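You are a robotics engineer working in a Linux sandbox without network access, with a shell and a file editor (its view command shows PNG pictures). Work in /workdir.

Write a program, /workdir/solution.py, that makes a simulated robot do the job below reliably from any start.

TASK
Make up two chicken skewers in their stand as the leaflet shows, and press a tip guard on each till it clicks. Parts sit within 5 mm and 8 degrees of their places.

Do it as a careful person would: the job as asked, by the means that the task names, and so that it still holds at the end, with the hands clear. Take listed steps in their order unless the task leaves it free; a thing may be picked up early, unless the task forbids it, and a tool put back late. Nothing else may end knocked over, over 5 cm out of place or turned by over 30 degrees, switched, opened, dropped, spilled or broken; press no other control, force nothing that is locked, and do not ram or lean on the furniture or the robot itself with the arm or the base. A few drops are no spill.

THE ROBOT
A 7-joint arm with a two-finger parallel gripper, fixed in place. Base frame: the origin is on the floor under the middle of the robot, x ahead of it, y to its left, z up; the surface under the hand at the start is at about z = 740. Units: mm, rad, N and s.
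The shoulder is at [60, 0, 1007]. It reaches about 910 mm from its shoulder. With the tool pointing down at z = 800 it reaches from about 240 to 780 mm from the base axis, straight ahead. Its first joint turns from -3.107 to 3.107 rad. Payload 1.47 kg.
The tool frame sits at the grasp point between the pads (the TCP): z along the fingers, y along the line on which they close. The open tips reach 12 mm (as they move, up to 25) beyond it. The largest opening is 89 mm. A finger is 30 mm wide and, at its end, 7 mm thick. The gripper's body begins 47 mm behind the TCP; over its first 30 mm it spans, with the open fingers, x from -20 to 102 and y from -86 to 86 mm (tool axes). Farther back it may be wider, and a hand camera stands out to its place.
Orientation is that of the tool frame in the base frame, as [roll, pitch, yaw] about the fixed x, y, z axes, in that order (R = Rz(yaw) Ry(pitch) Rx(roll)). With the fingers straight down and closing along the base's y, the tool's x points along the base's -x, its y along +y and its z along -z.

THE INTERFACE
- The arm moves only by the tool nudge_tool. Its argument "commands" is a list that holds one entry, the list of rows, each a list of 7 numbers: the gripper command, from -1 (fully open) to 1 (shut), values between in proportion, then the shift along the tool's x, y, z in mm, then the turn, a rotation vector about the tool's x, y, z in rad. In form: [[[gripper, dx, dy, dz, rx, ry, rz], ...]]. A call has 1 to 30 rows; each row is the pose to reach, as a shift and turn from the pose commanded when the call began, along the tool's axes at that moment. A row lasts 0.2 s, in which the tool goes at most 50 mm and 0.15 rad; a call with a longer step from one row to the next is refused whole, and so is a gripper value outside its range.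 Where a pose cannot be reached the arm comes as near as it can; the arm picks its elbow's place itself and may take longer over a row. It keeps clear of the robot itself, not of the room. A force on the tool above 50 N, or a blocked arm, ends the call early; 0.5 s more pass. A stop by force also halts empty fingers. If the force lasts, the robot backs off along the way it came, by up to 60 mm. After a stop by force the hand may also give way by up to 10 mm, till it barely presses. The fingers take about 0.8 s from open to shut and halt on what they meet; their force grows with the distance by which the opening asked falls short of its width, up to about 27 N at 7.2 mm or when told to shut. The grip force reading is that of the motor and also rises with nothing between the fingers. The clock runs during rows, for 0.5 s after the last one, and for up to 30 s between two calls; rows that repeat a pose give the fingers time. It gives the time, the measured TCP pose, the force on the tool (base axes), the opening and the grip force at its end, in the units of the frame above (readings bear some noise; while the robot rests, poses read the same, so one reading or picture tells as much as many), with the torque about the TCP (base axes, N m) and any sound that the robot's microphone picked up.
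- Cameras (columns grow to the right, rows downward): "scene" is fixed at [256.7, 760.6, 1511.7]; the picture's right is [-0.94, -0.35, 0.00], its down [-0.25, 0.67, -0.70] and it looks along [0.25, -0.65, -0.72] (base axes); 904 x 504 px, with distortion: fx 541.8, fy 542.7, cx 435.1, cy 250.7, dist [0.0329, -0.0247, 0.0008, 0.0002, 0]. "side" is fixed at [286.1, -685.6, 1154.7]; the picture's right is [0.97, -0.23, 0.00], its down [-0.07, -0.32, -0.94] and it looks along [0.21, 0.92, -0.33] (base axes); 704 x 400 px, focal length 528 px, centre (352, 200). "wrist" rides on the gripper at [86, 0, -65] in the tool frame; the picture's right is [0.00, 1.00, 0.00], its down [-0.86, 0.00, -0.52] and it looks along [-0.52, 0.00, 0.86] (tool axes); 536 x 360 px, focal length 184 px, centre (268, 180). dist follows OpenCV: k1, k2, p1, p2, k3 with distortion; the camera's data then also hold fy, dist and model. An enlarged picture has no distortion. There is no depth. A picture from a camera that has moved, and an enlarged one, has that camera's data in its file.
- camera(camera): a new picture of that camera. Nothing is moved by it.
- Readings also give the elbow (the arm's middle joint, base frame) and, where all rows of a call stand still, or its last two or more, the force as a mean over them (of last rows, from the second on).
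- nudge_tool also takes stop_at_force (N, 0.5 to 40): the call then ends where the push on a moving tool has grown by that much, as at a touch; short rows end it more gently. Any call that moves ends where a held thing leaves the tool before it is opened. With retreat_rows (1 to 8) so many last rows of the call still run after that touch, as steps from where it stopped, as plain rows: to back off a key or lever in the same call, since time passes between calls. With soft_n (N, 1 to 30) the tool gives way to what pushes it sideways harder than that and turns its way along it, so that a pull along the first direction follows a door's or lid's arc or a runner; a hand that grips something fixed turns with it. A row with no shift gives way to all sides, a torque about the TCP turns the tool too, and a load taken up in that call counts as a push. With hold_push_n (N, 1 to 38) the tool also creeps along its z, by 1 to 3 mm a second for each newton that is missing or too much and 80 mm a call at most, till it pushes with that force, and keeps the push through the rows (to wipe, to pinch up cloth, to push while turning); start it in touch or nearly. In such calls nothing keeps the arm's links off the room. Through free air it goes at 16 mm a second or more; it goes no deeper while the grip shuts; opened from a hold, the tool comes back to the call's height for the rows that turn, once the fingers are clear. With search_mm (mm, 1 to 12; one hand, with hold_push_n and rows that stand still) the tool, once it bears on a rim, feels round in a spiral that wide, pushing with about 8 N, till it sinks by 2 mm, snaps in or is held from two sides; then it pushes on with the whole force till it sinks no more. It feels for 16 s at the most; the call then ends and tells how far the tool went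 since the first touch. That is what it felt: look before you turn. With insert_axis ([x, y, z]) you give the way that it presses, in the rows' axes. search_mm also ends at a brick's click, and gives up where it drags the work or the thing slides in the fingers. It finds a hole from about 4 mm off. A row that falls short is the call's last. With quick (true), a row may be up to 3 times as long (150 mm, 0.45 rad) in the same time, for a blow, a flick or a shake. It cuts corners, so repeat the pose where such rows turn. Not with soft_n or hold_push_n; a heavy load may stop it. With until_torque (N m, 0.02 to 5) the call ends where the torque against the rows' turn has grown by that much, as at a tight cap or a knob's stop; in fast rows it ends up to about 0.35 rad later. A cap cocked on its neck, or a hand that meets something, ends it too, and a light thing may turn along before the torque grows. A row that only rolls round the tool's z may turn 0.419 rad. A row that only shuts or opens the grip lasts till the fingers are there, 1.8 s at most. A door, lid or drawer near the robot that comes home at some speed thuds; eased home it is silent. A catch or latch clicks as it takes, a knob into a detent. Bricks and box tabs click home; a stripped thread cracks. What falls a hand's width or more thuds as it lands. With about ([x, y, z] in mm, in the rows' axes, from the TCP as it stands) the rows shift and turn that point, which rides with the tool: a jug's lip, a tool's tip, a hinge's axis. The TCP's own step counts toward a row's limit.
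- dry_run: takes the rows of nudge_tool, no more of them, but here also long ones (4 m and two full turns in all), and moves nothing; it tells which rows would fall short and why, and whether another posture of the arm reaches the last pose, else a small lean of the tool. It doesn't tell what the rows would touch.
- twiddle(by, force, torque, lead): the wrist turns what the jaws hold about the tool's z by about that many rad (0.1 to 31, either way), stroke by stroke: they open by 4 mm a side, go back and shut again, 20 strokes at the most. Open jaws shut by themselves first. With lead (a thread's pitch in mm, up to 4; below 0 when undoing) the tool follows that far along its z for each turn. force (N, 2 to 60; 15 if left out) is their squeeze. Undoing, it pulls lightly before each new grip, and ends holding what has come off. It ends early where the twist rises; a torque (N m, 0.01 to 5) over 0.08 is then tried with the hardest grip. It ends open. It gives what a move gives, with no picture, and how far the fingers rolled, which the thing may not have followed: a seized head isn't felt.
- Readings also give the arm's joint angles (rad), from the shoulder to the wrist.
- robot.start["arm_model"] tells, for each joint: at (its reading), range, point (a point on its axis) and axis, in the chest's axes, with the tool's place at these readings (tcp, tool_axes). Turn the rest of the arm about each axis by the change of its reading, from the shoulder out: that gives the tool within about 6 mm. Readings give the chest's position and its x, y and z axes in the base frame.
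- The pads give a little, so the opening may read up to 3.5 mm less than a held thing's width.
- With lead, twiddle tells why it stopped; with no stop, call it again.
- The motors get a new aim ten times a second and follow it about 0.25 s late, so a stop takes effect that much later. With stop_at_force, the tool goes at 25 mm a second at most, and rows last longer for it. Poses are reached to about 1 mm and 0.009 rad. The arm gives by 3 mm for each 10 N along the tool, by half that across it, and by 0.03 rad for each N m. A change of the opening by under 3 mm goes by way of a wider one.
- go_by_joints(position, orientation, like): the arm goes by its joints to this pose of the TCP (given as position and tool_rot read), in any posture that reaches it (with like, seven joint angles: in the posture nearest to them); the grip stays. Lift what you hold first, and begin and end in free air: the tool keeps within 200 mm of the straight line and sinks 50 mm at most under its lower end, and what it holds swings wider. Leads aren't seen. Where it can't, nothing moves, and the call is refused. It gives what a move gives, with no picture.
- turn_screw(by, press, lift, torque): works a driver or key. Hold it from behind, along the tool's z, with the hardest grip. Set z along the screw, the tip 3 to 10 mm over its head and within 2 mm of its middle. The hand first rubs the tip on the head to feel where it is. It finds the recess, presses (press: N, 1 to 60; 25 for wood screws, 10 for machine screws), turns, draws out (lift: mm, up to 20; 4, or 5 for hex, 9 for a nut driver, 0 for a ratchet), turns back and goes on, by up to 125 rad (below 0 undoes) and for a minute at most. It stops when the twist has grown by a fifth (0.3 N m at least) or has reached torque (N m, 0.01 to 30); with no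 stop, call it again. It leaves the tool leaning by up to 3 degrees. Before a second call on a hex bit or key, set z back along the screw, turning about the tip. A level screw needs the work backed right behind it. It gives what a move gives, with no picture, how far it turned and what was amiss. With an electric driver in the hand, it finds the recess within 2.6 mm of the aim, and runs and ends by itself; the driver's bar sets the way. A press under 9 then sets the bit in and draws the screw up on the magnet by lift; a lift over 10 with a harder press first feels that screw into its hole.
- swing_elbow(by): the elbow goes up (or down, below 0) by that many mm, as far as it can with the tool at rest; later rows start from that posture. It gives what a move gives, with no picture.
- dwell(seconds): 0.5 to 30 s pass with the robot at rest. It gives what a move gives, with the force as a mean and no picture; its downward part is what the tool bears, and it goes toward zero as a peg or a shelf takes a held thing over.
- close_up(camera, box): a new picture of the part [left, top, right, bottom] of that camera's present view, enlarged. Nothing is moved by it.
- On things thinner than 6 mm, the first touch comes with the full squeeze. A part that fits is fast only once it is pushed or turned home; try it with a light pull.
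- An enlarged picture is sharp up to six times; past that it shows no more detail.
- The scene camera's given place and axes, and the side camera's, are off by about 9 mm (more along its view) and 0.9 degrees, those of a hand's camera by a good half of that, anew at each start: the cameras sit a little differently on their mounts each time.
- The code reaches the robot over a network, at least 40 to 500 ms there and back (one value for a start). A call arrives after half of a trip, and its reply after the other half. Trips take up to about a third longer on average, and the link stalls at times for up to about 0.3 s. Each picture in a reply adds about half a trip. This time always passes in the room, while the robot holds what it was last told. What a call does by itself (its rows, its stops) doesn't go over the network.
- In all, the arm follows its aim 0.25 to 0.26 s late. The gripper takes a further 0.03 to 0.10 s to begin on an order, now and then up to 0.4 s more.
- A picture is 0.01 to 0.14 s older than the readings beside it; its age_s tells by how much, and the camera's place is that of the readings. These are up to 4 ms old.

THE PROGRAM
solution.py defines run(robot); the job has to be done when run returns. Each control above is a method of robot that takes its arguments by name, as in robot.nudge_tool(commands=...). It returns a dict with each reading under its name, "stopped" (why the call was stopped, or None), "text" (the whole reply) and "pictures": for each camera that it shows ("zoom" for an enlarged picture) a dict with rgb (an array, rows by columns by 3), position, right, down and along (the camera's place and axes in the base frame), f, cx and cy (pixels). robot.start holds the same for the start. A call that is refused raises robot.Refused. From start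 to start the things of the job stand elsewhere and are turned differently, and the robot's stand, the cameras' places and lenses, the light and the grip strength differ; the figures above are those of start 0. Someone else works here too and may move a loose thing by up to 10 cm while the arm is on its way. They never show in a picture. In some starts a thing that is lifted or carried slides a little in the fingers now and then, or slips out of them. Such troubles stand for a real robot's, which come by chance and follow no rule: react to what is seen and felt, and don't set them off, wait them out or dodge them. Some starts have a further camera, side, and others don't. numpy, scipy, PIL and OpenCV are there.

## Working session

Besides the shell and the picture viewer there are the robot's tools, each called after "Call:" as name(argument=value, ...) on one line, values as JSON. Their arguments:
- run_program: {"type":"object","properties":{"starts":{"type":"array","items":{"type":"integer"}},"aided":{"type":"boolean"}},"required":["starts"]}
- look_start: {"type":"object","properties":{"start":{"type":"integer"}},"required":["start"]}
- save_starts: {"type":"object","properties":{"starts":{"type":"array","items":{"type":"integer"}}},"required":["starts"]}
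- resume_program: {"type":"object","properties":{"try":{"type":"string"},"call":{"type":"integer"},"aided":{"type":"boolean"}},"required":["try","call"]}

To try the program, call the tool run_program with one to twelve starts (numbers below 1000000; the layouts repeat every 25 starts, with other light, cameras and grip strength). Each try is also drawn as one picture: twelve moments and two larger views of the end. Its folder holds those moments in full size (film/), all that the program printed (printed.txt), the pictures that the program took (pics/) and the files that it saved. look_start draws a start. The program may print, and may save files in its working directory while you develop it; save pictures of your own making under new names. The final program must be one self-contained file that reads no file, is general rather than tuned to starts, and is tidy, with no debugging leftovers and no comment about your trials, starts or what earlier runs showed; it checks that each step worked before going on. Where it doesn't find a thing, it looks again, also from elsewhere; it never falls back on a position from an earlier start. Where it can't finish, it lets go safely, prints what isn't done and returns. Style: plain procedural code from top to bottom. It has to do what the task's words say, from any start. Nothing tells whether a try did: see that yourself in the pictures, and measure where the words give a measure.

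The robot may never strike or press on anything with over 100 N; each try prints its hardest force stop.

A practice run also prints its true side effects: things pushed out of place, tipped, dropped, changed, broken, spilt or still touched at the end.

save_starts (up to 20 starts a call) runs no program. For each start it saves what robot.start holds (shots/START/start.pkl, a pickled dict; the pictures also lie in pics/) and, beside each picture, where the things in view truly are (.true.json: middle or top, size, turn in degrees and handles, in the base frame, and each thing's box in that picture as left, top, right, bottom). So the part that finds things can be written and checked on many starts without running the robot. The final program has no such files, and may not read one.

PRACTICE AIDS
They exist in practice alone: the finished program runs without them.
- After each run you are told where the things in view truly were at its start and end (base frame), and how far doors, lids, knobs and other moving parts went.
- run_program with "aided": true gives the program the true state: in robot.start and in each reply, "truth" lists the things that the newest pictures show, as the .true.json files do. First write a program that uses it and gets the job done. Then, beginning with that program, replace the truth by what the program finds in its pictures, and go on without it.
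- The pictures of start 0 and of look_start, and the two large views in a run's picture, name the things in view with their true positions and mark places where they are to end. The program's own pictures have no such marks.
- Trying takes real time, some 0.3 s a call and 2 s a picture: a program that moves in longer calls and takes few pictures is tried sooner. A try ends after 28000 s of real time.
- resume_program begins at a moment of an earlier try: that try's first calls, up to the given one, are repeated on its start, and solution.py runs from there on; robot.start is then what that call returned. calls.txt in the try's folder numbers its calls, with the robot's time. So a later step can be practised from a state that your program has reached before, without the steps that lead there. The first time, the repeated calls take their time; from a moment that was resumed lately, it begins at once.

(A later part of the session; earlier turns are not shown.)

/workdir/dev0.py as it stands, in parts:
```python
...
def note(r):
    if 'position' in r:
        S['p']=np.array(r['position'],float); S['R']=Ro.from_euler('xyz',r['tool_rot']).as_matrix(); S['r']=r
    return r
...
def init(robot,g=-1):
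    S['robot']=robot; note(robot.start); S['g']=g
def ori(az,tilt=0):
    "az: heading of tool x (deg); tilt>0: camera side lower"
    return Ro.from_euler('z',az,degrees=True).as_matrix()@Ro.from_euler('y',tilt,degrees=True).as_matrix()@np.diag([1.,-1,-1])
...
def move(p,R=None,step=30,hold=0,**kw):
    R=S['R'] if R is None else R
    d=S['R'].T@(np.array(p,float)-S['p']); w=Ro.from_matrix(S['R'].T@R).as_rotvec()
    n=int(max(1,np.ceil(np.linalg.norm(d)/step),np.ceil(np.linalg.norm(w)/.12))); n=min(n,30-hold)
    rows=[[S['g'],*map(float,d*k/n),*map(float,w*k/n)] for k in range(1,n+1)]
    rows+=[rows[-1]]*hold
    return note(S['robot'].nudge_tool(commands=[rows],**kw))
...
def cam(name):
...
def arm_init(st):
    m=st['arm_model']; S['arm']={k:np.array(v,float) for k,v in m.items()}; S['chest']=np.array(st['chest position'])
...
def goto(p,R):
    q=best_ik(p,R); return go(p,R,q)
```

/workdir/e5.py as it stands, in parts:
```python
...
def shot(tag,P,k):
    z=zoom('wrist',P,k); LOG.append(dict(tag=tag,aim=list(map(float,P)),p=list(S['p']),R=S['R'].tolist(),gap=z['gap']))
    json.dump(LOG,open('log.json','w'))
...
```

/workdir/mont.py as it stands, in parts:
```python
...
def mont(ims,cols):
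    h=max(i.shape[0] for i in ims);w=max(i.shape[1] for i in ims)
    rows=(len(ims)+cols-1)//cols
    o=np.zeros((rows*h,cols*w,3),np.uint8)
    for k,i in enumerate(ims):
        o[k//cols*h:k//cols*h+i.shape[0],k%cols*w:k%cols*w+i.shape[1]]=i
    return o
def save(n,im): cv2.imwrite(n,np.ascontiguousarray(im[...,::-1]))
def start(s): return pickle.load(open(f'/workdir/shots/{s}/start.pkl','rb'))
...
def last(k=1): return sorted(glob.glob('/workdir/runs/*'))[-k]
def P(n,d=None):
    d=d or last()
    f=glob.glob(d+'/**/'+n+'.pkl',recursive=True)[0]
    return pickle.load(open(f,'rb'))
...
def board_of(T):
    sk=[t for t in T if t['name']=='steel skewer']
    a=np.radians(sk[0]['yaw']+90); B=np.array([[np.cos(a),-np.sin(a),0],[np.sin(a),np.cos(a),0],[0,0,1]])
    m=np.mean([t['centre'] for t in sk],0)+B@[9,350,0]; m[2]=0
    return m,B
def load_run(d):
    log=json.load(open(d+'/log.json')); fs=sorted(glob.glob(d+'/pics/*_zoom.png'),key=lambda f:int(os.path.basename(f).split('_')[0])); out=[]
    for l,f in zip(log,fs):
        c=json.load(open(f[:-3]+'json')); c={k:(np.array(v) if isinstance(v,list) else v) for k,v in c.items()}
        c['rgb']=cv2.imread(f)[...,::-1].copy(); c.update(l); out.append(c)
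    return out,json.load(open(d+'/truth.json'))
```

View /workdir/v/a.png

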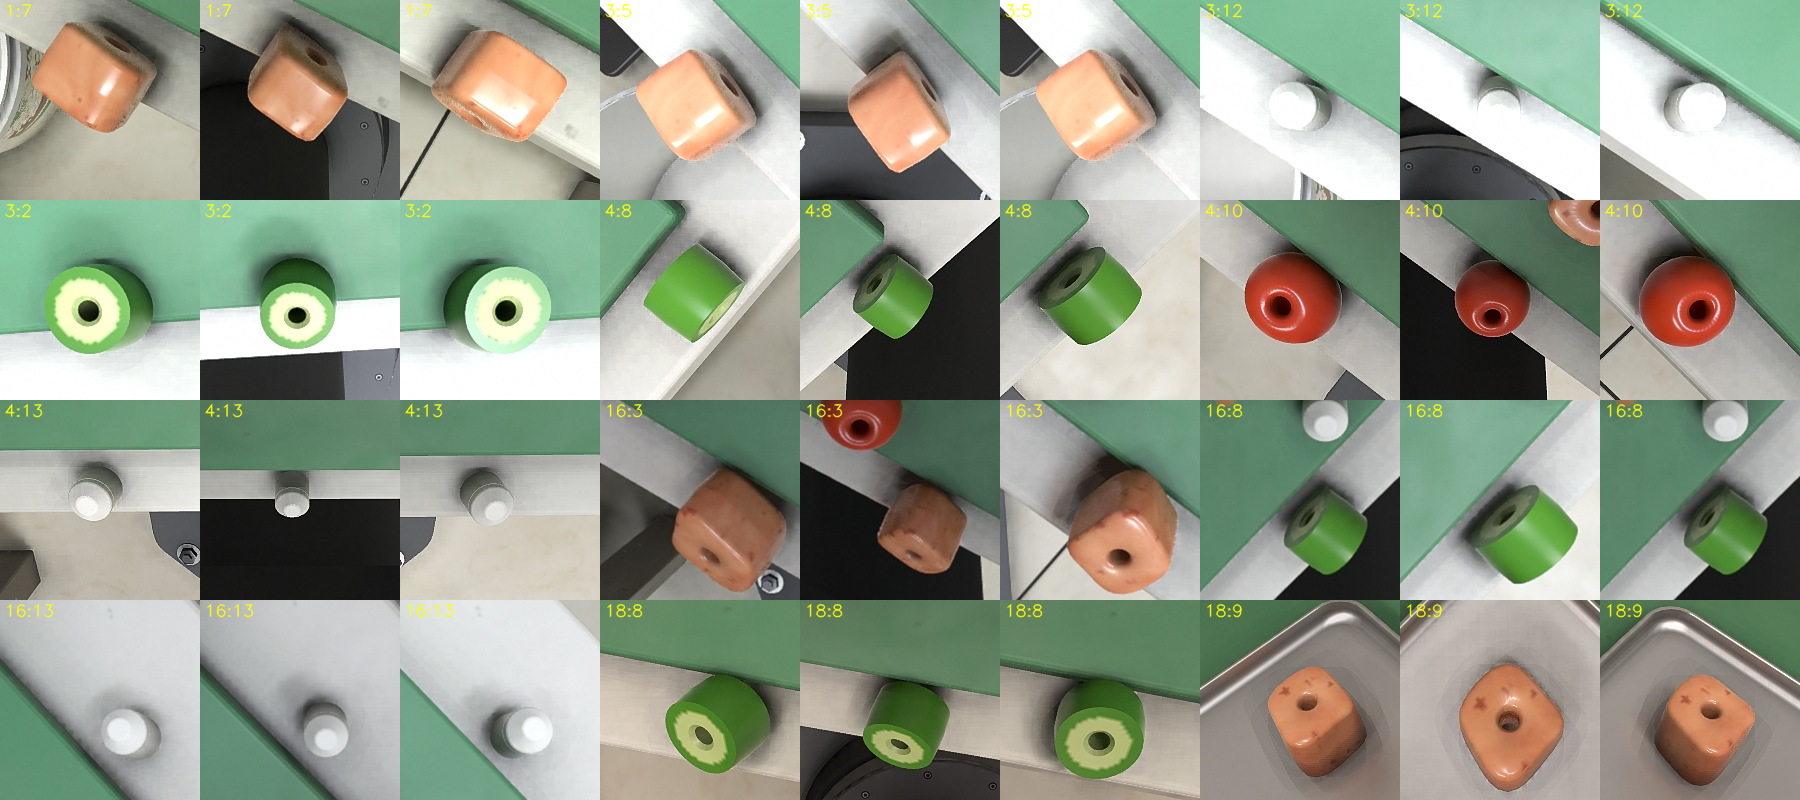

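View /workdir/v/b.png

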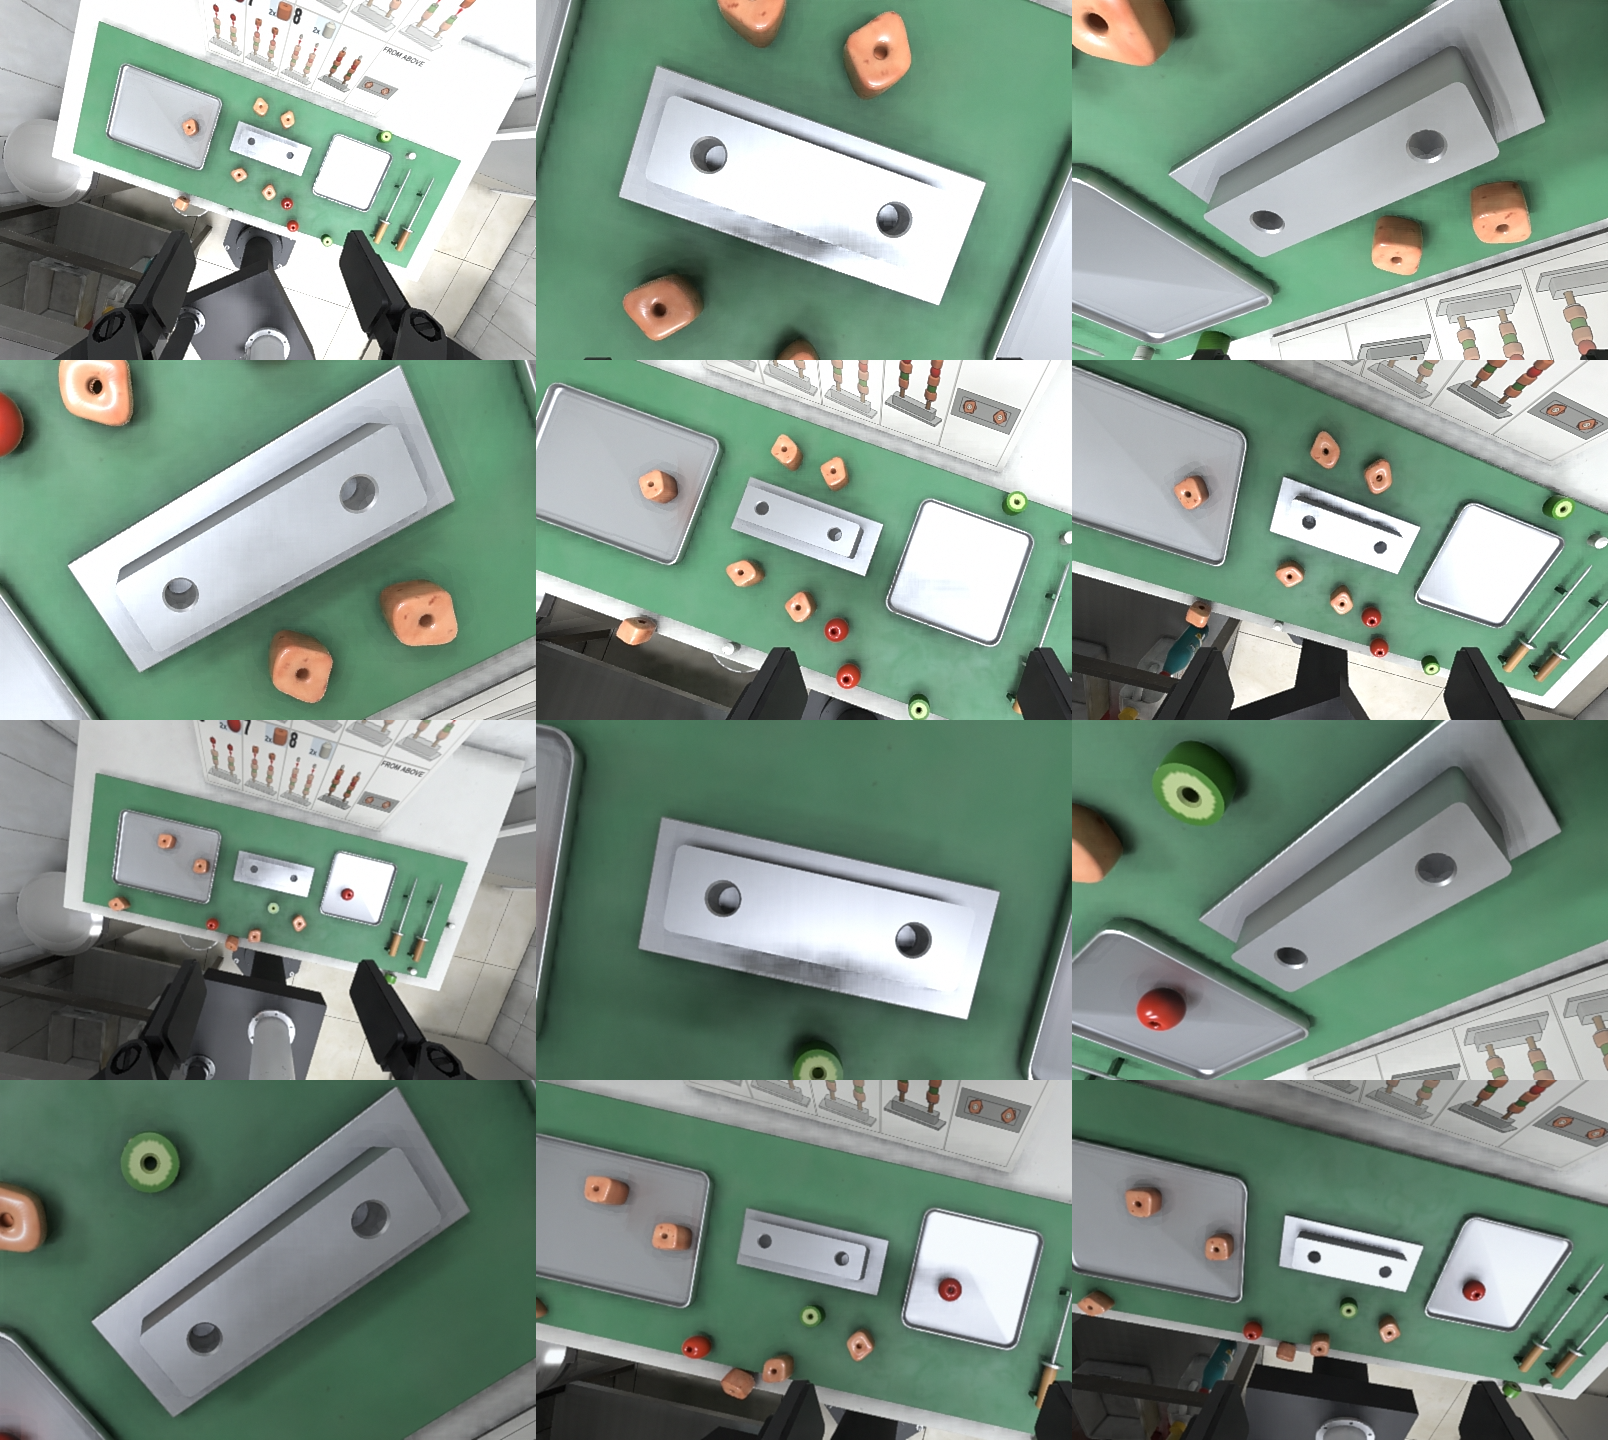

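```bash
cd /workdir && python3 -c "
from mont import *
np.set_printoptions(precision=1,suppress=True,linewidth=200)
out=[]
for i,yaw in ((1,-4),(3,75),(5,-101),(7,-25),(9,85),(11,85)):
    z=P('top%d'%i,'runs/004_start0'); im=z['rgb'].astype(np.float32)
    red=(im[...,0]-im[...,1])/(im.sum(2)+1)
    dark=(im.sum(2)<130)[150:210,238:298]; ys,xs=np.nonzero(dark); c=np.array([xs.mean()+238,ys.mean()+150])
    th=np.radians(np.arange(0,360,10)+yaw); d=np.c_[np.cos(th),np.sin(th),0*th]
    du=np.c_[d@z['right'],d@z['down']]; s=np.arange(55,125,.25)
    pr=cv2.remap(red,(c[0]+du[:,:1]*s).astype('f'),(c[1]+du[:,1:]*s).astype('f'),1)
    r=np.array([s[np.nonzero(p>.07)[0].max()] for p in pr]); out.append(r*208/z['f'])
    print(i,out[-1][:18],np.sqrt(dark.sum()/np.pi)*200/z['f'])
print(list(np.median(out,0).round(1).tolist()))
"
mkdir -p src && cat > src/10_fit.py <<'E'
def turn(vector):
    return Rotation.from_rotvec(vector).as_matrix()


def turn_between(a, b):
    """Rotation vector, in base axes, that takes orientation a to b."""
    return Rotation.from_matrix(b @ a.T).as_rotvec()


def unit(v):
    return v / max(np.linalg.norm(v), 1e-9)


def heading(v):
    return np.arctan2(v[1], v[0])


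def wrap(angle, period=2 * np.pi):
    return (angle + period / 2) % period - period / 2


def camera_pose(view):
    """Place and axes of the camera, corrected by what is known of its mount."""
    shift, twist = view["mount"]
    return view["eye"] + view["axes"] @ shift, view["axes"] @ twist


def project(view, points):
    eye, axes = camera_pose(view)
    local = (points - eye) @ axes
    return local[..., :2] / np.maximum(local[..., 2:], 1.0) * view["f"] + view["centre"]


def sample(image, pixels, outside=cv2.BORDER_REPLICATE):
    return cv2.remap(image, pixels.astype(np.float32), None, cv2.INTER_LINEAR, borderMode=outside)


def outline(view, shape, place, axes):
    """Points along the edges that a shape shows in a view: in space, in pixels, and their normals."""
    eye = camera_pose(view)[0]
    loops = []
    for points, facing, count in shape:
        points = place + points @ axes.T
        if facing and facing * axes[:, 2] @ unit(eye - points[0]) < 0.2:
            continue
        pixels = project(view, points)
        order = cv2.convexHull(pixels.astype(np.float32), returnPoints=False)[:, 0]
        order = np.append(order, order[0])
        sides = np.diff(pixels[order], axis=0)
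        lengths = np.hypot(*sides.T) + 1e-9
        normals = sides[:, ::-1] * [1, -1] / lengths[:, None]
        ends = np.cumsum(lengths)
        at = (np.arange(count) + 0.5) * ends[-1] / count
        side = np.searchsorted(ends, at)
        back = ((ends[side] - at) / lengths[side])[:, None]
        spots = back * points[order[side]] + (1 - back) * points[order[side + 1]]
        loops.append((spots, normals[side], facing, normals, np.sum(normals * pixels[order[1:]], 1)))
    spots, normals = (np.concatenate([loop[i] for loop in loops]) for i in (0, 1))
    owner = np.concatenate([np.full(len(loop[0]), -1 if loop[2] else i) for i, loop in enumerate(loops)])
    pixels = project(view, spots)
    seen = np.all((pixels > 2) & (pixels < np.array(view["tone"].shape[1::-1]) - 3), 1)
    for i, (_, _, facing, walls, offsets) in enumerate(loops):
        if not facing:
            seen &= (owner == i) | (owner < 0) | ((pixels @ walls.T - offsets).max(1) > 1)
    return spots[seen], pixels[seen], normals[seen]


def edge_offsets(view, pixels, normals, reach):
    """Distance along each normal to the likeliest edge within reach (px), and how clear it is."""
    steps = np.arange(-np.ceil(reach) - 2, np.ceil(reach) + 3)
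    strips = sample(view["tone"], pixels[:, None] + steps[:, None] * normals[:, None])
    slope = np.linalg.norm(strips[:, 2:] - strips[:, :-2], axis=2)
    before, middle, after = slope[:, :-2], slope[:, 1:-1], slope[:, 2:]
    merit = np.sqrt(middle) * (middle >= before) * (middle >= after) / (1 + (steps[2:-2] / reach) ** 2)
    best = np.arange(len(pixels)), merit.argmax(1)
    bend = np.maximum(2 * middle[best] - before[best] - after[best], 1e-6)
    fraction = np.clip((after[best] - before[best]) / (2 * bend), -0.5, 0.5)
    return steps[2:-2][best[1]] + fraction, middle[best] ** 2 / (middle[best] ** 2 + CLEAR_EDGE ** 2)


def fit(views, shape, place, axes, reaches, free=np.eye(6), mount=None):
    """Move a shape until its edges meet those in the views.

    reaches are the search distances (mm) of the rounds. The rows of free are the motions allowed
    (shift, turn), each as large as it is likely to be. A mount, if given, is corrected as well.
    Gives the pose and the share of the outline that lies on clear edges.
    """
    free = np.asarray(free) * [10, 10, 10, 0.5, 0.5, 0.5]
    if mount is not None:
        free = block_diag(free, 5 * np.eye(3), 0.01 * np.eye(3))
    total = np.zeros(len(free))
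    for reach in reaches:
        found = []
        for view in views:
            spots, pixels, normals = outline(view, shape, place, axes)
            if len(spots) < 8:
                continue
            eye, frame = camera_pose(view)
            scale = view["f"] / ((spots - eye) @ frame[:, 2])
            offsets, clear = edge_offsets(view, pixels, normals, max(reach * np.median(scale), 1.5))
            lean = np.sum(normals * (pixels - view["centre"]), 1) / view["f"]
            across = np.column_stack([normals, -lean]) @ frame.T
            effect = [across, np.cross(spots - place, across)]
            if mount is not None:
                effect += [-across @ frame, -np.cross(spots - eye, across) @ frame]
            found.append((np.hstack(effect) @ free.T, offsets / scale, clear))
        if not found:
            return place, axes, 0.0
        effect, gaps, clear = (np.concatenate(column) for column in zip(*found))
        step = np.zeros(len(free))
        for width in (1.0, 0.5, 0.3, 0.2):
            weighted = effect.T * clear / (1 + ((gaps - effect @ step) / (width * reach)) ** 2) ** 2
            step = np.linalg.solve(weighted @ effect + reach ** 2 * np.eye(len(free)),
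                                   weighted @ gaps - reach ** 2 * total)
        total += step
        change = step @ free
        place, axes = place + change[:3], turn(change[3:6]) @ axes
        if mount is not None:
            mount[:] = mount[0] + mount[1] @ change[6:9], mount[1] @ turn(change[9:])
    return place, axes, np.mean(clear * np.exp(-((gaps - effect @ step) / 0.45) ** 2))
E
cat > t1.py <<'E'
from mont import *
from scipy.spatial.transform import Rotation
from scipy.linalg import block_diag
np.set_printoptions(precision=2,suppress=True,linewidth=200)
CLEAR_EDGE=5.
exec(open('src/10_fit.py').read())
def mkview(c,mount):
    ax=Rotation.from_matrix(np.column_stack([c['right'],c['down'],c['along']])).as_matrix()
    lab_=cv2.cvtColor(c['rgb'].astype(np.float32)/255,cv2.COLOR_RGB2Lab)*np.float32([1,2,2])
    return dict(c,eye=c['position'],axes=ax,centre=np.array([c['cx'],c['cy']])-.5,mount=mount,tone=cv2.GaussianBlur(lab_,(0,0),.8))
def lathe(profile,n=36):
    a=np.arange(n)*2*np.pi/n
    return np.concatenate([np.column_stack([r*np.cos(a),r*np.sin(a),np.full(n,z)]) for r,z in profile])
def slab(x,y,zs,r):
    p=lathe([(r,z) for z in zs],16)@turn([0,0,1e-3]); return p+np.sign(p)*[x-r,y-r,0]
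def stand(d=(35,90,4,20,70,5,8.5,45,34)):
    return [(slab(d[0],d[1],[d[2]],.1),0,120),(slab(d[3],d[4],[d[2],d[8]],d[5]),0,60),(slab(d[3],d[4],[d[8]],d[5]),1,80)]+[(lathe([(d[6],d[8])])+[0,y,0],1,30) for y in (-d[7],d[7])]
def draw(v,shape,p,R,k=1,im=None):
    im=cv2.resize(v['rgb'],None,fx=k,fy=k,interpolation=cv2.INTER_CUBIC) if im is None else im
    for u in outline(v,shape,p,R)[1]: cv2.circle(im,tuple(int(round(x)) for x in (u+.5)*k-.5),1,(255,0,255),-1)
    return im
def cal(s,d=None):
    V,T=load_run(f'runs/009_start{s}'); mount=[np.zeros(3),np.eye(3)]
    V=[mkview(v,mount) for v in V]; m,B=board_of(T); C=[v for v in V if v['tag']=='cal']
    p0=m+B@[20,0,754]; p,R=p0,B
    for n in range(1,8): p,R,q=fit(C[:n],stand(),p,R,[8,6,4,2,1],np.eye(6)[[0,1,2,5]],mount)
    p,R,q=fit(C,stand(),p,R,[1,1,1],np.eye(6)[[0,1,2,5]],mount)
    print(s,p-p0,turn_between(B,R)*57.3,q,mount[0],turn_between(np.eye(3),mount[1])*57.3)
    return V,T,C,p,R,mount
if __name__=='__main__':
    D=[cal(s) for s in (1,3,4,16,18,23)]
    V,T,C,p,R,mount=D[2]
    save('v/a.png',mont([draw(v,stand(),p,R,1.5) for v in C[:4]],2))
    d=np.array((35,90,4,20,70,5,8.5,45,34.))
    def sc(d): return np.mean([fit(C,stand(d),p,R,[1.5,1],np.eye(6)[[0,1,2,5]],mount)[2] for V,T,C,p,R,mount in D[::2]])
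    for i in range(9):
        print(i,d[i],np.array([sc(d+np.eye(9)[i]*e) for e in (-1,-.5,-.25,0,.25,.5,1)])*100)
E
python3 t1.py
```

```text
1 [15.8 15.4 15.5 15.9 16.7 16.8 15.8 14.7 14.  13.7 13.9 14.4 15.5 16.6 17.3 17.1 16.4 15.7] 2.5659801160176445
3 [14.3 14.  14.2 15.  16.1 16.5 15.7 14.7 14.  13.7 13.8 14.5 15.5 16.7 17.6 17.4 16.7 15.9] 2.796524334579389
5 [14.4 14.1 14.3 15.1 16.1 16.4 15.6 14.6 13.9 13.5 13.7 14.3 15.4 16.6 17.6 17.4 16.7 15.9] 2.8777068039858458
7 [14.2 14.  14.3 15.1 16.1 16.3 15.5 14.5 13.8 13.5 13.7 14.3 15.4 16.6 17.5 17.3 16.7 16. ] 2.859701914647877
9 [14.2 13.9 14.2 15.  16.1 16.5 15.8 14.9 14.1 13.7 13.9 14.6 15.6 16.9 17.7 17.6 16.9 16.1] 2.881342568927904
11 [14.2 14.  14.3 15.1 16.3 16.6 15.9 14.9 14.1 13.8 14.  14.6 15.7 16.9 17.7 17.6 16.8 16. ] 2.895839981551908
[14.3, 14.0, 14.3, 15.1, 16.1, 16.5, 15.8, 14.7, 14.0, 13.7, 13.9, 14.5, 15.5, 16.7, 17.6, 17.4, 16.7, 16.0, 15.4, 15.1, 15.1, 15.2, 15.4, 15.1, 14.5, 13.8, 13.6, 13.8, 14.5, 15.6, 17.1, 18.6, 18.9, 17.9, 16.4, 15.1]
1 [ 0.7  -0.1  -0.75] [0.   0.   0.02] 0.5653059868186534 [4.3  2.55 1.34] [-0.42 -0.37 -0.86]
3 [0.9  0.02 0.14] [0.   0.   0.07] 0.6396436674875393 [-0.74 -3.41 -1.01] [-0.23  0.33 -0.05]
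4 [-0.77 -0.37  0.12] [ 0.    0.   -0.15] 0.633302381690138 [ 0.13 -2.61 -3.69] [-0.44  0.36 -0.04]
16 [ 0.31 -4.12  6.33] [0.   0.   0.26] 0.2149444024612597 [-1.18  4.98  1.54] [ 0.32 -0.03 -0.21]
18 [ 0.07 -0.74  0.01] [ 0.   0.  -0.1] 0.6083323451689869 [-1.98 -0.87 -5.39] [ 1.11 -0.32 -0.64]
23 [ 1.08 -0.8  -0.15] [0.   0.   0.18] 0.635597713350417 [-9.2  -1.14  9.67] [0.76 0.31 0.23]
0 35.0 [48.08 55.37 59.14 60.18 58.07 54.47 49.16]
1 90.0 [56.04 57.8  59.18 60.23 60.37 59.92 58.18]
2 4.0 [55.85 57.91 59.01 60.21 61.4  62.47 64.07]
3 20.0 [46.5  51.98 55.86 60.2  61.33 57.39 49.66]
4 70.0 [57.41 59.16 59.93 60.21 59.58 58.34 56.76]
5 5.0 [60.8  60.59 60.39 60.21 59.98 59.68 59.08]
6 8.5 [51.12 54.84 58.05 60.18 57.63 53.43 48.05]
7 45.0 [55.48 59.11 60.55 60.21 57.97 55.38 51.96]
8 34.0 [64.07 62.45 61.4  60.2  58.99 57.83 55.74]
```

View /workdir/v/a.png

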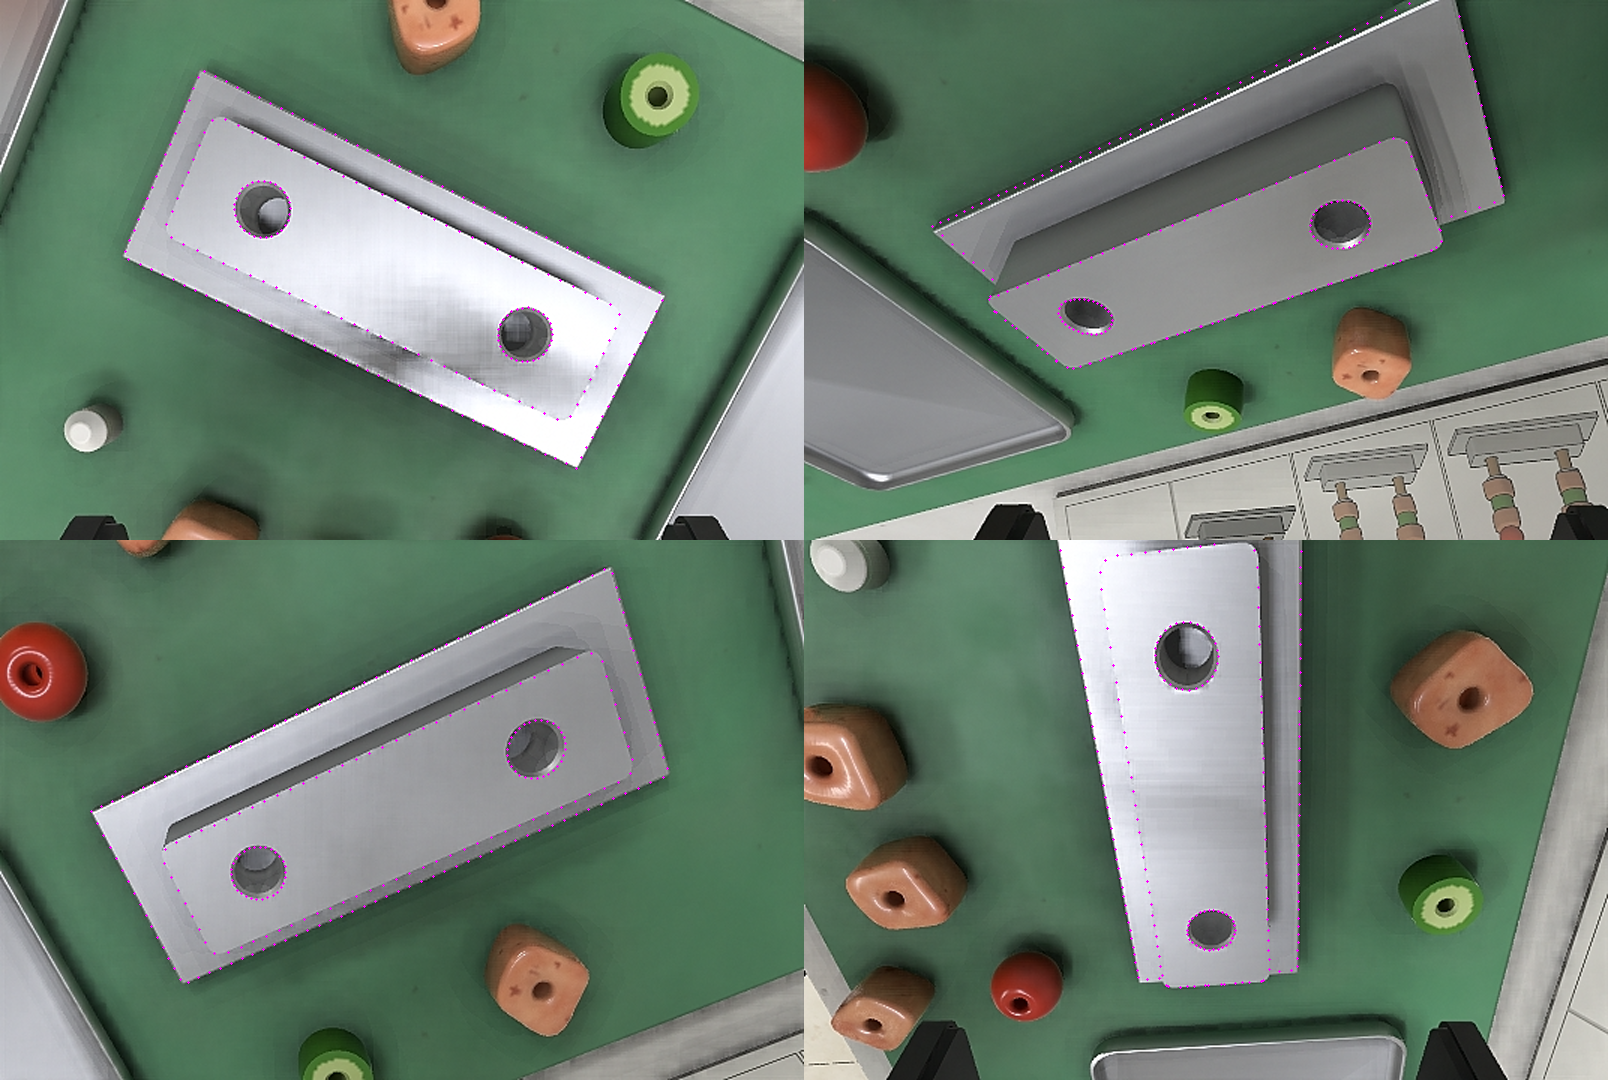

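```bash
cd /workdir && sed -i 's/35,90,4,20,70,5,8.5/35,90,6,20,70,4.5,8.5/g; s/for n in range(1,8): p,R,q=fit(C\[:n\],stand(),p,R,\[8,6,4,2,1\]/p,R,q=fit(C,stand(),p,R,[14,12,10,8,6,4,3,2,1]/' t1.py && python3 t1.py
cat > t2.py <<'E'
from t1 import *
import time
CUBE=[14.2,14.0,14.3,15.1,16.1,16.5,15.8,14.7,14.0,13.7,13.9,14.5,15.5,16.7,17.6,17.4,16.7,16.0,15.4,15.1,15.1,15.2,15.4,15.1,14.5,13.8,13.6,13.8,14.5,15.6,17.1,18.6,18.9,17.9,16.4,15.1]
def mirrored(p): return p+[(r,-z) for r,z in p]
def ends(r,z,n): return [(lathe([(r,s*z)],18),s,n) for s in (1,-1)]
def cube(d=(1.,.98,8,.93,10.8,.8,12,3.2,10.8)):
    return [(lathe(mirrored([(np.array(CUBE)*r,z) for r,z in ((d[0],2),d[1:3],d[3:5],d[5:7])])),0,48)]+ends(d[7],d[8],12)
def pepper(d=(13,9,9.6,3,7.5)): return [(lathe(mirrored([d[:2]])),0,48)]+ends(d[2],d[1],16)+ends(d[3],d[4],10)
def tomato(d=(14,13.5,12.5,3.2,11.5)): return [(lathe([(d[0]*np.sqrt(1-(z/d[1])**2),z) for z in np.linspace(-d[2],d[2],15)]),0,48)]+ends(d[3],d[4],20)
def guard(d=(7.5,-9,4,3.7,9)): return [(lathe([(d[0],d[1]),(d[0],d[2]),(d[3],d[4])]),0,40),(lathe([(d[0],d[2])]),1,24),(lathe([(d[3],d[4])]),1,12)]
def skewer(d=(7,-96,-41,-38,13,2,88,96)): return [(lathe([(d[0]-1,d[1]),(d[0],d[1]+1),(d[0],d[2])],24),0,60),(lathe([(d[4],d[2]),(d[4],d[3])],24),0,60),(lathe([(d[5],d[3]),(d[5],d[6]),(.6,d[7])],12),0,80)]
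SH={'chicken cube':cube,'green pepper ring':pepper,'cherry tomato':tomato,'tip guard':guard,'steel skewer':skewer}
if __name__=='__main__':
  D=[cal(s) for s in (1,3,4,16,18,23)]; ims=[]
  for name,f in SH.items():
    E=[]
    for V,T,C,_,_,mount in D:
        for i,t in enumerate(T):
            if t['name']==name and (t['tilt']==0 or f is skewer):
                vs=[v for v in V if v['tag']==(99 if f is skewer else i)]
                R=turn([0,0,np.radians(t['yaw'])])@turn([-np.radians(t['tilt']),0,0]); p=np.array(t['centre'])
                p2,R2,q=fit(vs,f(),p,R,[3,2,1.5,1,1]); E.append((vs,p2,R2,np.r_[p2-p,np.cross(R[:,2],R2[:,2])*57.3,q]))
    e=np.array([x[3] for x in E]); print(name,len(E),'mean',e.mean(0),'std',e.std(0),'minq',e[:,-1].min())
    for vs,p,R,_ in E[4:9:4]:
        for v in vs[:2]: ims.append(draw(v,f(),p,R,3)[360:720,624:984] if f is not skewer else draw(v,f(),p,R,1.5)[90:450,222:582])
    d=np.array(f.__defaults__[0],float)
    def sc(d): return np.mean([fit(vs,f(d),p,R,[1.5,1])[2] for vs,p,R,_ in E[::len(E)//8]])
    for i in range(len(d)):
        k=1/15 if f is cube and d[i]<2 else 1
        print('  ',i,d[i],np.array([sc(d+np.eye(len(d))[i]*e*k) for e in (-.9,-.5,-.25,0,.25,.5,.9)])*100)
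  save('v/a.png',mont(ims,5))
E
python3 t2.py | tail -n +7
```

```text
1 [ 0.46  0.   -0.37] [0.  0.  0.1] 0.6194256856444468 [ 4.12  3.12 -0.22] [-0.39 -0.35 -0.86]
3 [ 0.79 -0.05  0.43] [ 0.    0.   -0.03] 0.7130700899449379 [-0.65 -3.29 -2.23] [-0.29  0.26  0.06]
4 [-0.75 -0.32  0.08] [ 0.   0.  -0.3] 0.6810115339305199 [-0.01 -2.49 -4.76] [-0.48  0.36  0.17]
16 [-0.59  1.14  0.3 ] [0.   0.   0.01] 0.7103135505286844 [-4.64 -6.9  -2.63] [ 0.68 -0.49 -0.  ]
18 [ 0.09 -0.76 -0.09] [ 0.   0.  -0.2] 0.6999250946602843 [-2.1  -0.91 -6.18] [ 1.08 -0.33 -0.48]
23 [ 1.03 -0.88 -0.08] [ 0.    0.   -0.01] 0.7404420347367952 [-9.36 -0.97  8.65] [0.76 0.3  0.44]
0 35.0 [49.63 65.55 69.23 66.64 59.34 51.6  45.15]
1 90.0 [61.23 64.82 66.55 66.66 65.62 64.12 61.68]
2 6.0 [64.51 66.09 66.57 66.67 66.14 64.94 61.  ]
3 20.0 [51.4  55.42 60.4  66.7  70.47 67.   55.03]
4 70.0 [63.08 64.22 65.36 66.65 67.26 66.84 64.87]
5 4.5 [67.94 67.38 67.06 66.67 66.24 65.82 64.98]
6 8.5 [56.36 59.06 62.96 66.64 64.38 59.38 52.19]
7 45.0 [57.77 62.62 64.9  66.6  66.   63.78 59.48]
8 34.0 [60.89 64.98 66.16 66.67 66.56 66.08 64.58]
chicken cube 33 mean [-0.06 -0.05  1.42  0.84  0.61  0.    0.51] std [0.64 0.63 0.47 3.31 3.88 0.   0.04] minq 0.4264389508849715
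   0 1.0 [51.67 51.67 51.87 52.48 52.38 52.03 49.49]
   1 0.98 [50.03 50.03 50.61 52.48 53.64 54.24 52.75]
   2 8.0 [51.49 51.86 52.23 52.48 52.73 52.91 53.53]
   3 0.93 [50.   50.6  51.62 52.48 53.35 54.76 60.65]
   4 10.8 [50.79 51.9  52.28 52.48 52.9  53.05 53.41]
   5 0.8 [52.48 52.48 52.48 52.48 52.48 52.48 52.48]
   6 12.0 [52.48 52.48 52.48 52.48 52.48 52.48 52.48]
   7 3.2 [49.27 51.   51.95 52.48 53.46 53.37 51.94]
   8 10.8 [52.86 52.7  52.48 52.48 52.5  52.3  51.96]
green pepper ring 9 mean [ 0.4  -0.04 -0.25  0.48 -0.42  0.    0.64] std [0.95 0.74 0.39 0.75 0.85 0.   0.09] minq 0.47035538410627636
   0 13.0 [36.93 49.53 58.22 63.71 59.79 49.14 38.15]
   1 9.0 [57.51 60.7  62.64 63.71 63.46 61.61 57.74]
   2 9.6 [52.96 59.08 62.89 63.71 61.06 56.9  52.19]
   3 3.0 [56.55 58.32 60.94 63.71 64.69 63.27 59.8 ]
   4 7.5 [62.07 63.   63.56 63.71 63.81 63.65 63.05]
cherry tomato 12 mean [-0.04  0.03  0.96  0.08  1.89  0.    0.46] std [0.72 0.54 0.67 1.53 2.82 0.   0.04] minq 0.39342030091199576
   0 14.0 [39.56 40.92 43.12 46.2  53.07 64.72 62.89]
   1 13.5 [44.54 45.25 45.59 46.2  46.79 47.24 48.15]
   2 12.5 [46.22 46.23 46.33 46.2  46.21 46.16 46.21]
   3 3.2 [39.16 40.3  42.74 46.2  46.62 43.11 41.82]
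   4 11.5 [47.43 47.06 46.64 46.2  45.78 45.11 44.29]
tip guard 12 mean [ 0.33 -0.05  1.14  0.06 -0.45  0.    0.59] std [0.74 0.69 0.66 0.43 1.25 0.   0.1 ] minq 0.39492896667306054
   0 7.5 [33.76 40.65 51.28 58.91 51.   40.41 34.24]
   1 -9.0 [59.19 59.55 59.37 58.91 58.29 57.4  55.99]
   2 4.0 [54.81 56.68 57.88 58.91 59.86 60.61 61.04]
   3 3.7 [56.35 58.23 58.8  58.91 58.83 58.36 56.76]
   4 9.0 [60.36 59.8  59.42 58.91 58.61 58.16 57.74]
steel skewer 12 mean [ 0.52  0.05 -0.12 -0.    0.08  0.02  0.47] std [0.71 0.65 0.36 0.06 0.21 0.19 0.04] minq 0.4072786415988095
   0 7.0 [40.02 47.64 51.55 47.53 42.36 39.7  36.76]
   1 -96.0 [45.44 46.34 47.03 47.53 47.8  47.68 47.01]
   2 -41.0 [46.36 47.73 47.75 47.53 47.19 45.81 44.87]
   3 -38.0 [44.36 46.13 47.29 47.53 47.72 46.48 44.3 ]
   4 13.0 [43.36 45.55 47.35 47.53 46.53 44.68 42.31]
   5 2.0 [64.52 58.85 54.36 47.53 42.55 39.89 36.84]
   6 88.0 [47.63 47.5  47.5  47.53 47.63 47.67 47.67]
   7 96.0 [47.2  47.37 47.47 47.53 47.43 47.35 47.39]
```

View /workdir/v/a.png

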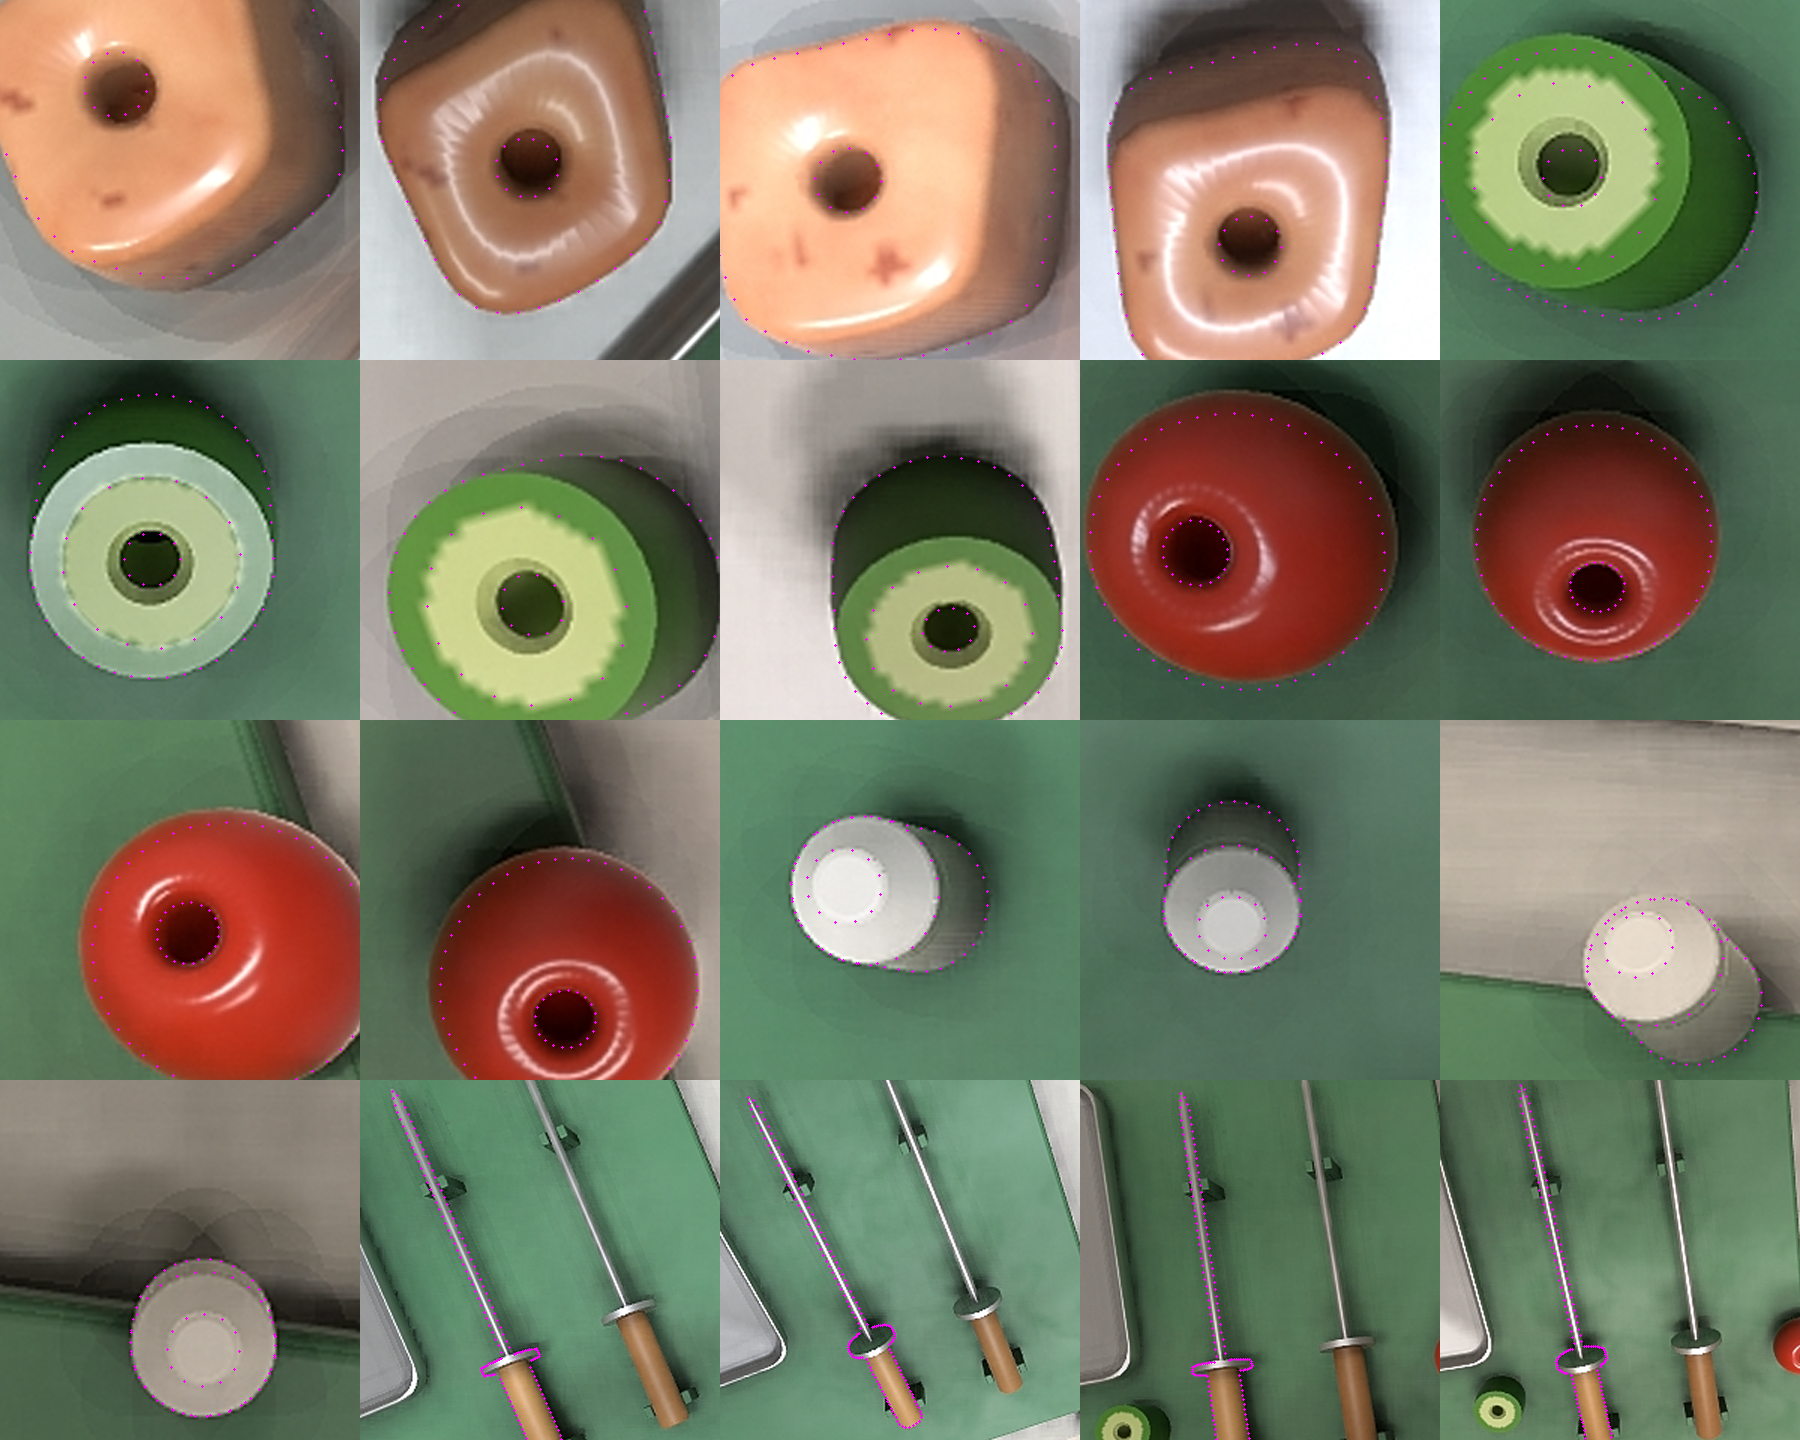

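```bash
cd /workdir && sed -n '1,/^def run/p' e5.py > e6.py && cat >> e6.py <<'E'
    init(robot); arm_init(robot.start); cam('wrist')
    T=robot.start['truth']; json.dump(T,open('truth.json','w'))
    sk=[t for t in T if t['name']=='steel skewer']
    B=Ro.from_euler('z',sk[0]['yaw']+90,degrees=True).as_matrix()
    ms=np.mean([t['centre'] for t in sk],0); m=ms+B@[9,350,0]; m[2]=754
    st=m+B@[20,0,34]
    def pose(rel,tilt,h,lat):
        az=np.radians(np.degrees(np.arctan2(st[1],st[0]-60))+rel); R=ori(np.degrees(az),tilt)
        eye=st+np.array([np.cos(az),np.sin(az),0])*h*np.tan(np.radians(tilt+22))+[0,0,h]+R[:,1]*lat
        return eye-R@[86,0,-65],R,np.linalg.norm(eye-st)/85
    for a in ((0,-25,200,0),(130,20,140,30),(130,-10,260,-50),(60,0,160,0),(-60,-25,260,60),(-130,20,140,-30),(-130,-5,200,40)):
        p,R,k=pose(*a); goto(p,R); shot('cal',st,k)
    p,R,k=pose(100,0,180,0)
    for d in ([60,0,0],[-60,0,0],[0,60,0],[0,-60,0],[0,0,60],[0,0,-40]):
        goto(p+d,R); goto(p,R); shot('go %s'%d,st,k); note(robot.dwell(seconds=1)); shot('  later',st,k)
    for d in ([60,0,0],[-60,0,0],[0,60,0],[0,-60,0]):
        move(p+d,R); shot('  off %s'%d,st,k); move(p,R); shot('nudge %s'%d,st,k)
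    for rel in (-140,-100,-50,0,50,100,140):
        p,R,k=pose(rel,0,180,0); goto(p,R); shot('az %d'%rel,st,k)
E
cat dev0.py e6.py > solution.py
cat > t3.py <<'E'
from t1 import *
V,T=load_run(last()); mount=[np.zeros(3),np.eye(3)]
V=[mkview(v,mount) for v in V]; m,B=board_of(T); C=[v for v in V if v['tag']=='cal']
sh=stand((34.8,90,6,20.2,70.2,4,8.5,45,34))
p0=m+B@[20,0,754]
p,R,q=fit(C,sh,p0,B,[14,12,10,8,6,4,3,2,1,1,1],np.eye(6)[[0,1,2,5]],mount); print(p-p0,q)
for v in V:
    p2,R2,q=fit([v],sh,p,R,[3,2,1,1,1],np.eye(6)[[0,1,2,5]]); print('%-20s'%v['tag'],p2-p0,turn_between(B,R2)[2].round(4)*57.3,q.round(2),v['age_s'],np.array(v['R']).T@(v['eye']-v['p']))
E
```

```text
(no output)
```

Call:
run_program(starts=[23], aided=true)

```text
start 23: the program ran to its end; ended at 84 s after 75 calls; force stops 0; side effects: none; picture: runs/010_start23/film.png
truly, at the start (base frame, mm): steel skewer middle [391.0, -80.0, 771.0], turned -90.0 degrees; chicken cube middle [413.0, 411.0, 770.0], turned -115.0 degrees; green pepper ring middle [260.0, -111.0, 763.0], turned 154.0 degrees; chicken cube middle [281.0, 505.0, 766.0], turned -89.0 degrees; cherry tomato middle [496.0, 170.0, 766.0], turned 109.0 degrees; chicken cube middle [513.0, 273.0, 766.0], turned -150.0 degrees; steel skewer middle [391.0, -140.0, 771.0], turned -90.0 degrees; chicken cube middle [339.0, 269.0, 766.0], turned -29.0 degrees; green pepper ring middle [402.0, -13.0, 767.0], turned 102.0 degrees; chicken cube middle [262.0, 405.0, 766.0], turned -85.0 degrees; cherry tomato middle [320.0, 93.0, 766.0], turned 50.0 degrees; chicken cube middle [512.0, 327.0, 766.0], turned -65.0 degrees; tip guard middle [303.0, 210.0, 763.0], turned 127.0 degrees; tip guard middle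 [306.0, 159.0, 763.0], turned 31.0 degrees; steel vegetable tray middle [430.0, 40.0, 760.0], turned -90.0 degrees; skewer stand middle [420.0, 240.0, 771.0], turned -90.0 degrees
truly, at the end (base frame, mm): steel skewer middle [391.0, -80.0, 771.0], turned -90.0 degrees; chicken cube middle [413.0, 411.0, 770.0], turned -115.0 degrees; green pepper ring middle [260.0, -111.0, 763.0], turned 154.0 degrees; chicken cube middle [281.0, 505.0, 766.0], turned -89.0 degrees; cherry tomato middle [496.0, 170.0, 766.0], turned 109.0 degrees; chicken cube middle [513.0, 273.0, 766.0], turned -150.0 degrees; steel skewer middle [391.0, -140.0, 771.0], turned -90.0 degrees; chicken cube middle [339.0, 269.0, 766.0], turned -29.0 degrees; green pepper ring middle [402.0, -13.0, 767.0], turned 102.0 degrees; chicken cube middle [262.0, 405.0, 766.0], turned -85.0 degrees; cherry tomato middle [320.0, 93.0, 766.0], turned 50.0 degrees; chicken cube middle [512.0, 327.0, 766.0], turned -65.0 degrees; tip guard middle [303.0, 210.0, 763.0], turned 127.0 degrees; tip guard middle [306.0, 159.0, 763.0], turned 31.0 degrees; skewer stand middle [420.0, 240.0, 771.0], turned -90.0 degrees; long green board middle [400.0, 240.0, 756.0], turned -90.0 degrees
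```

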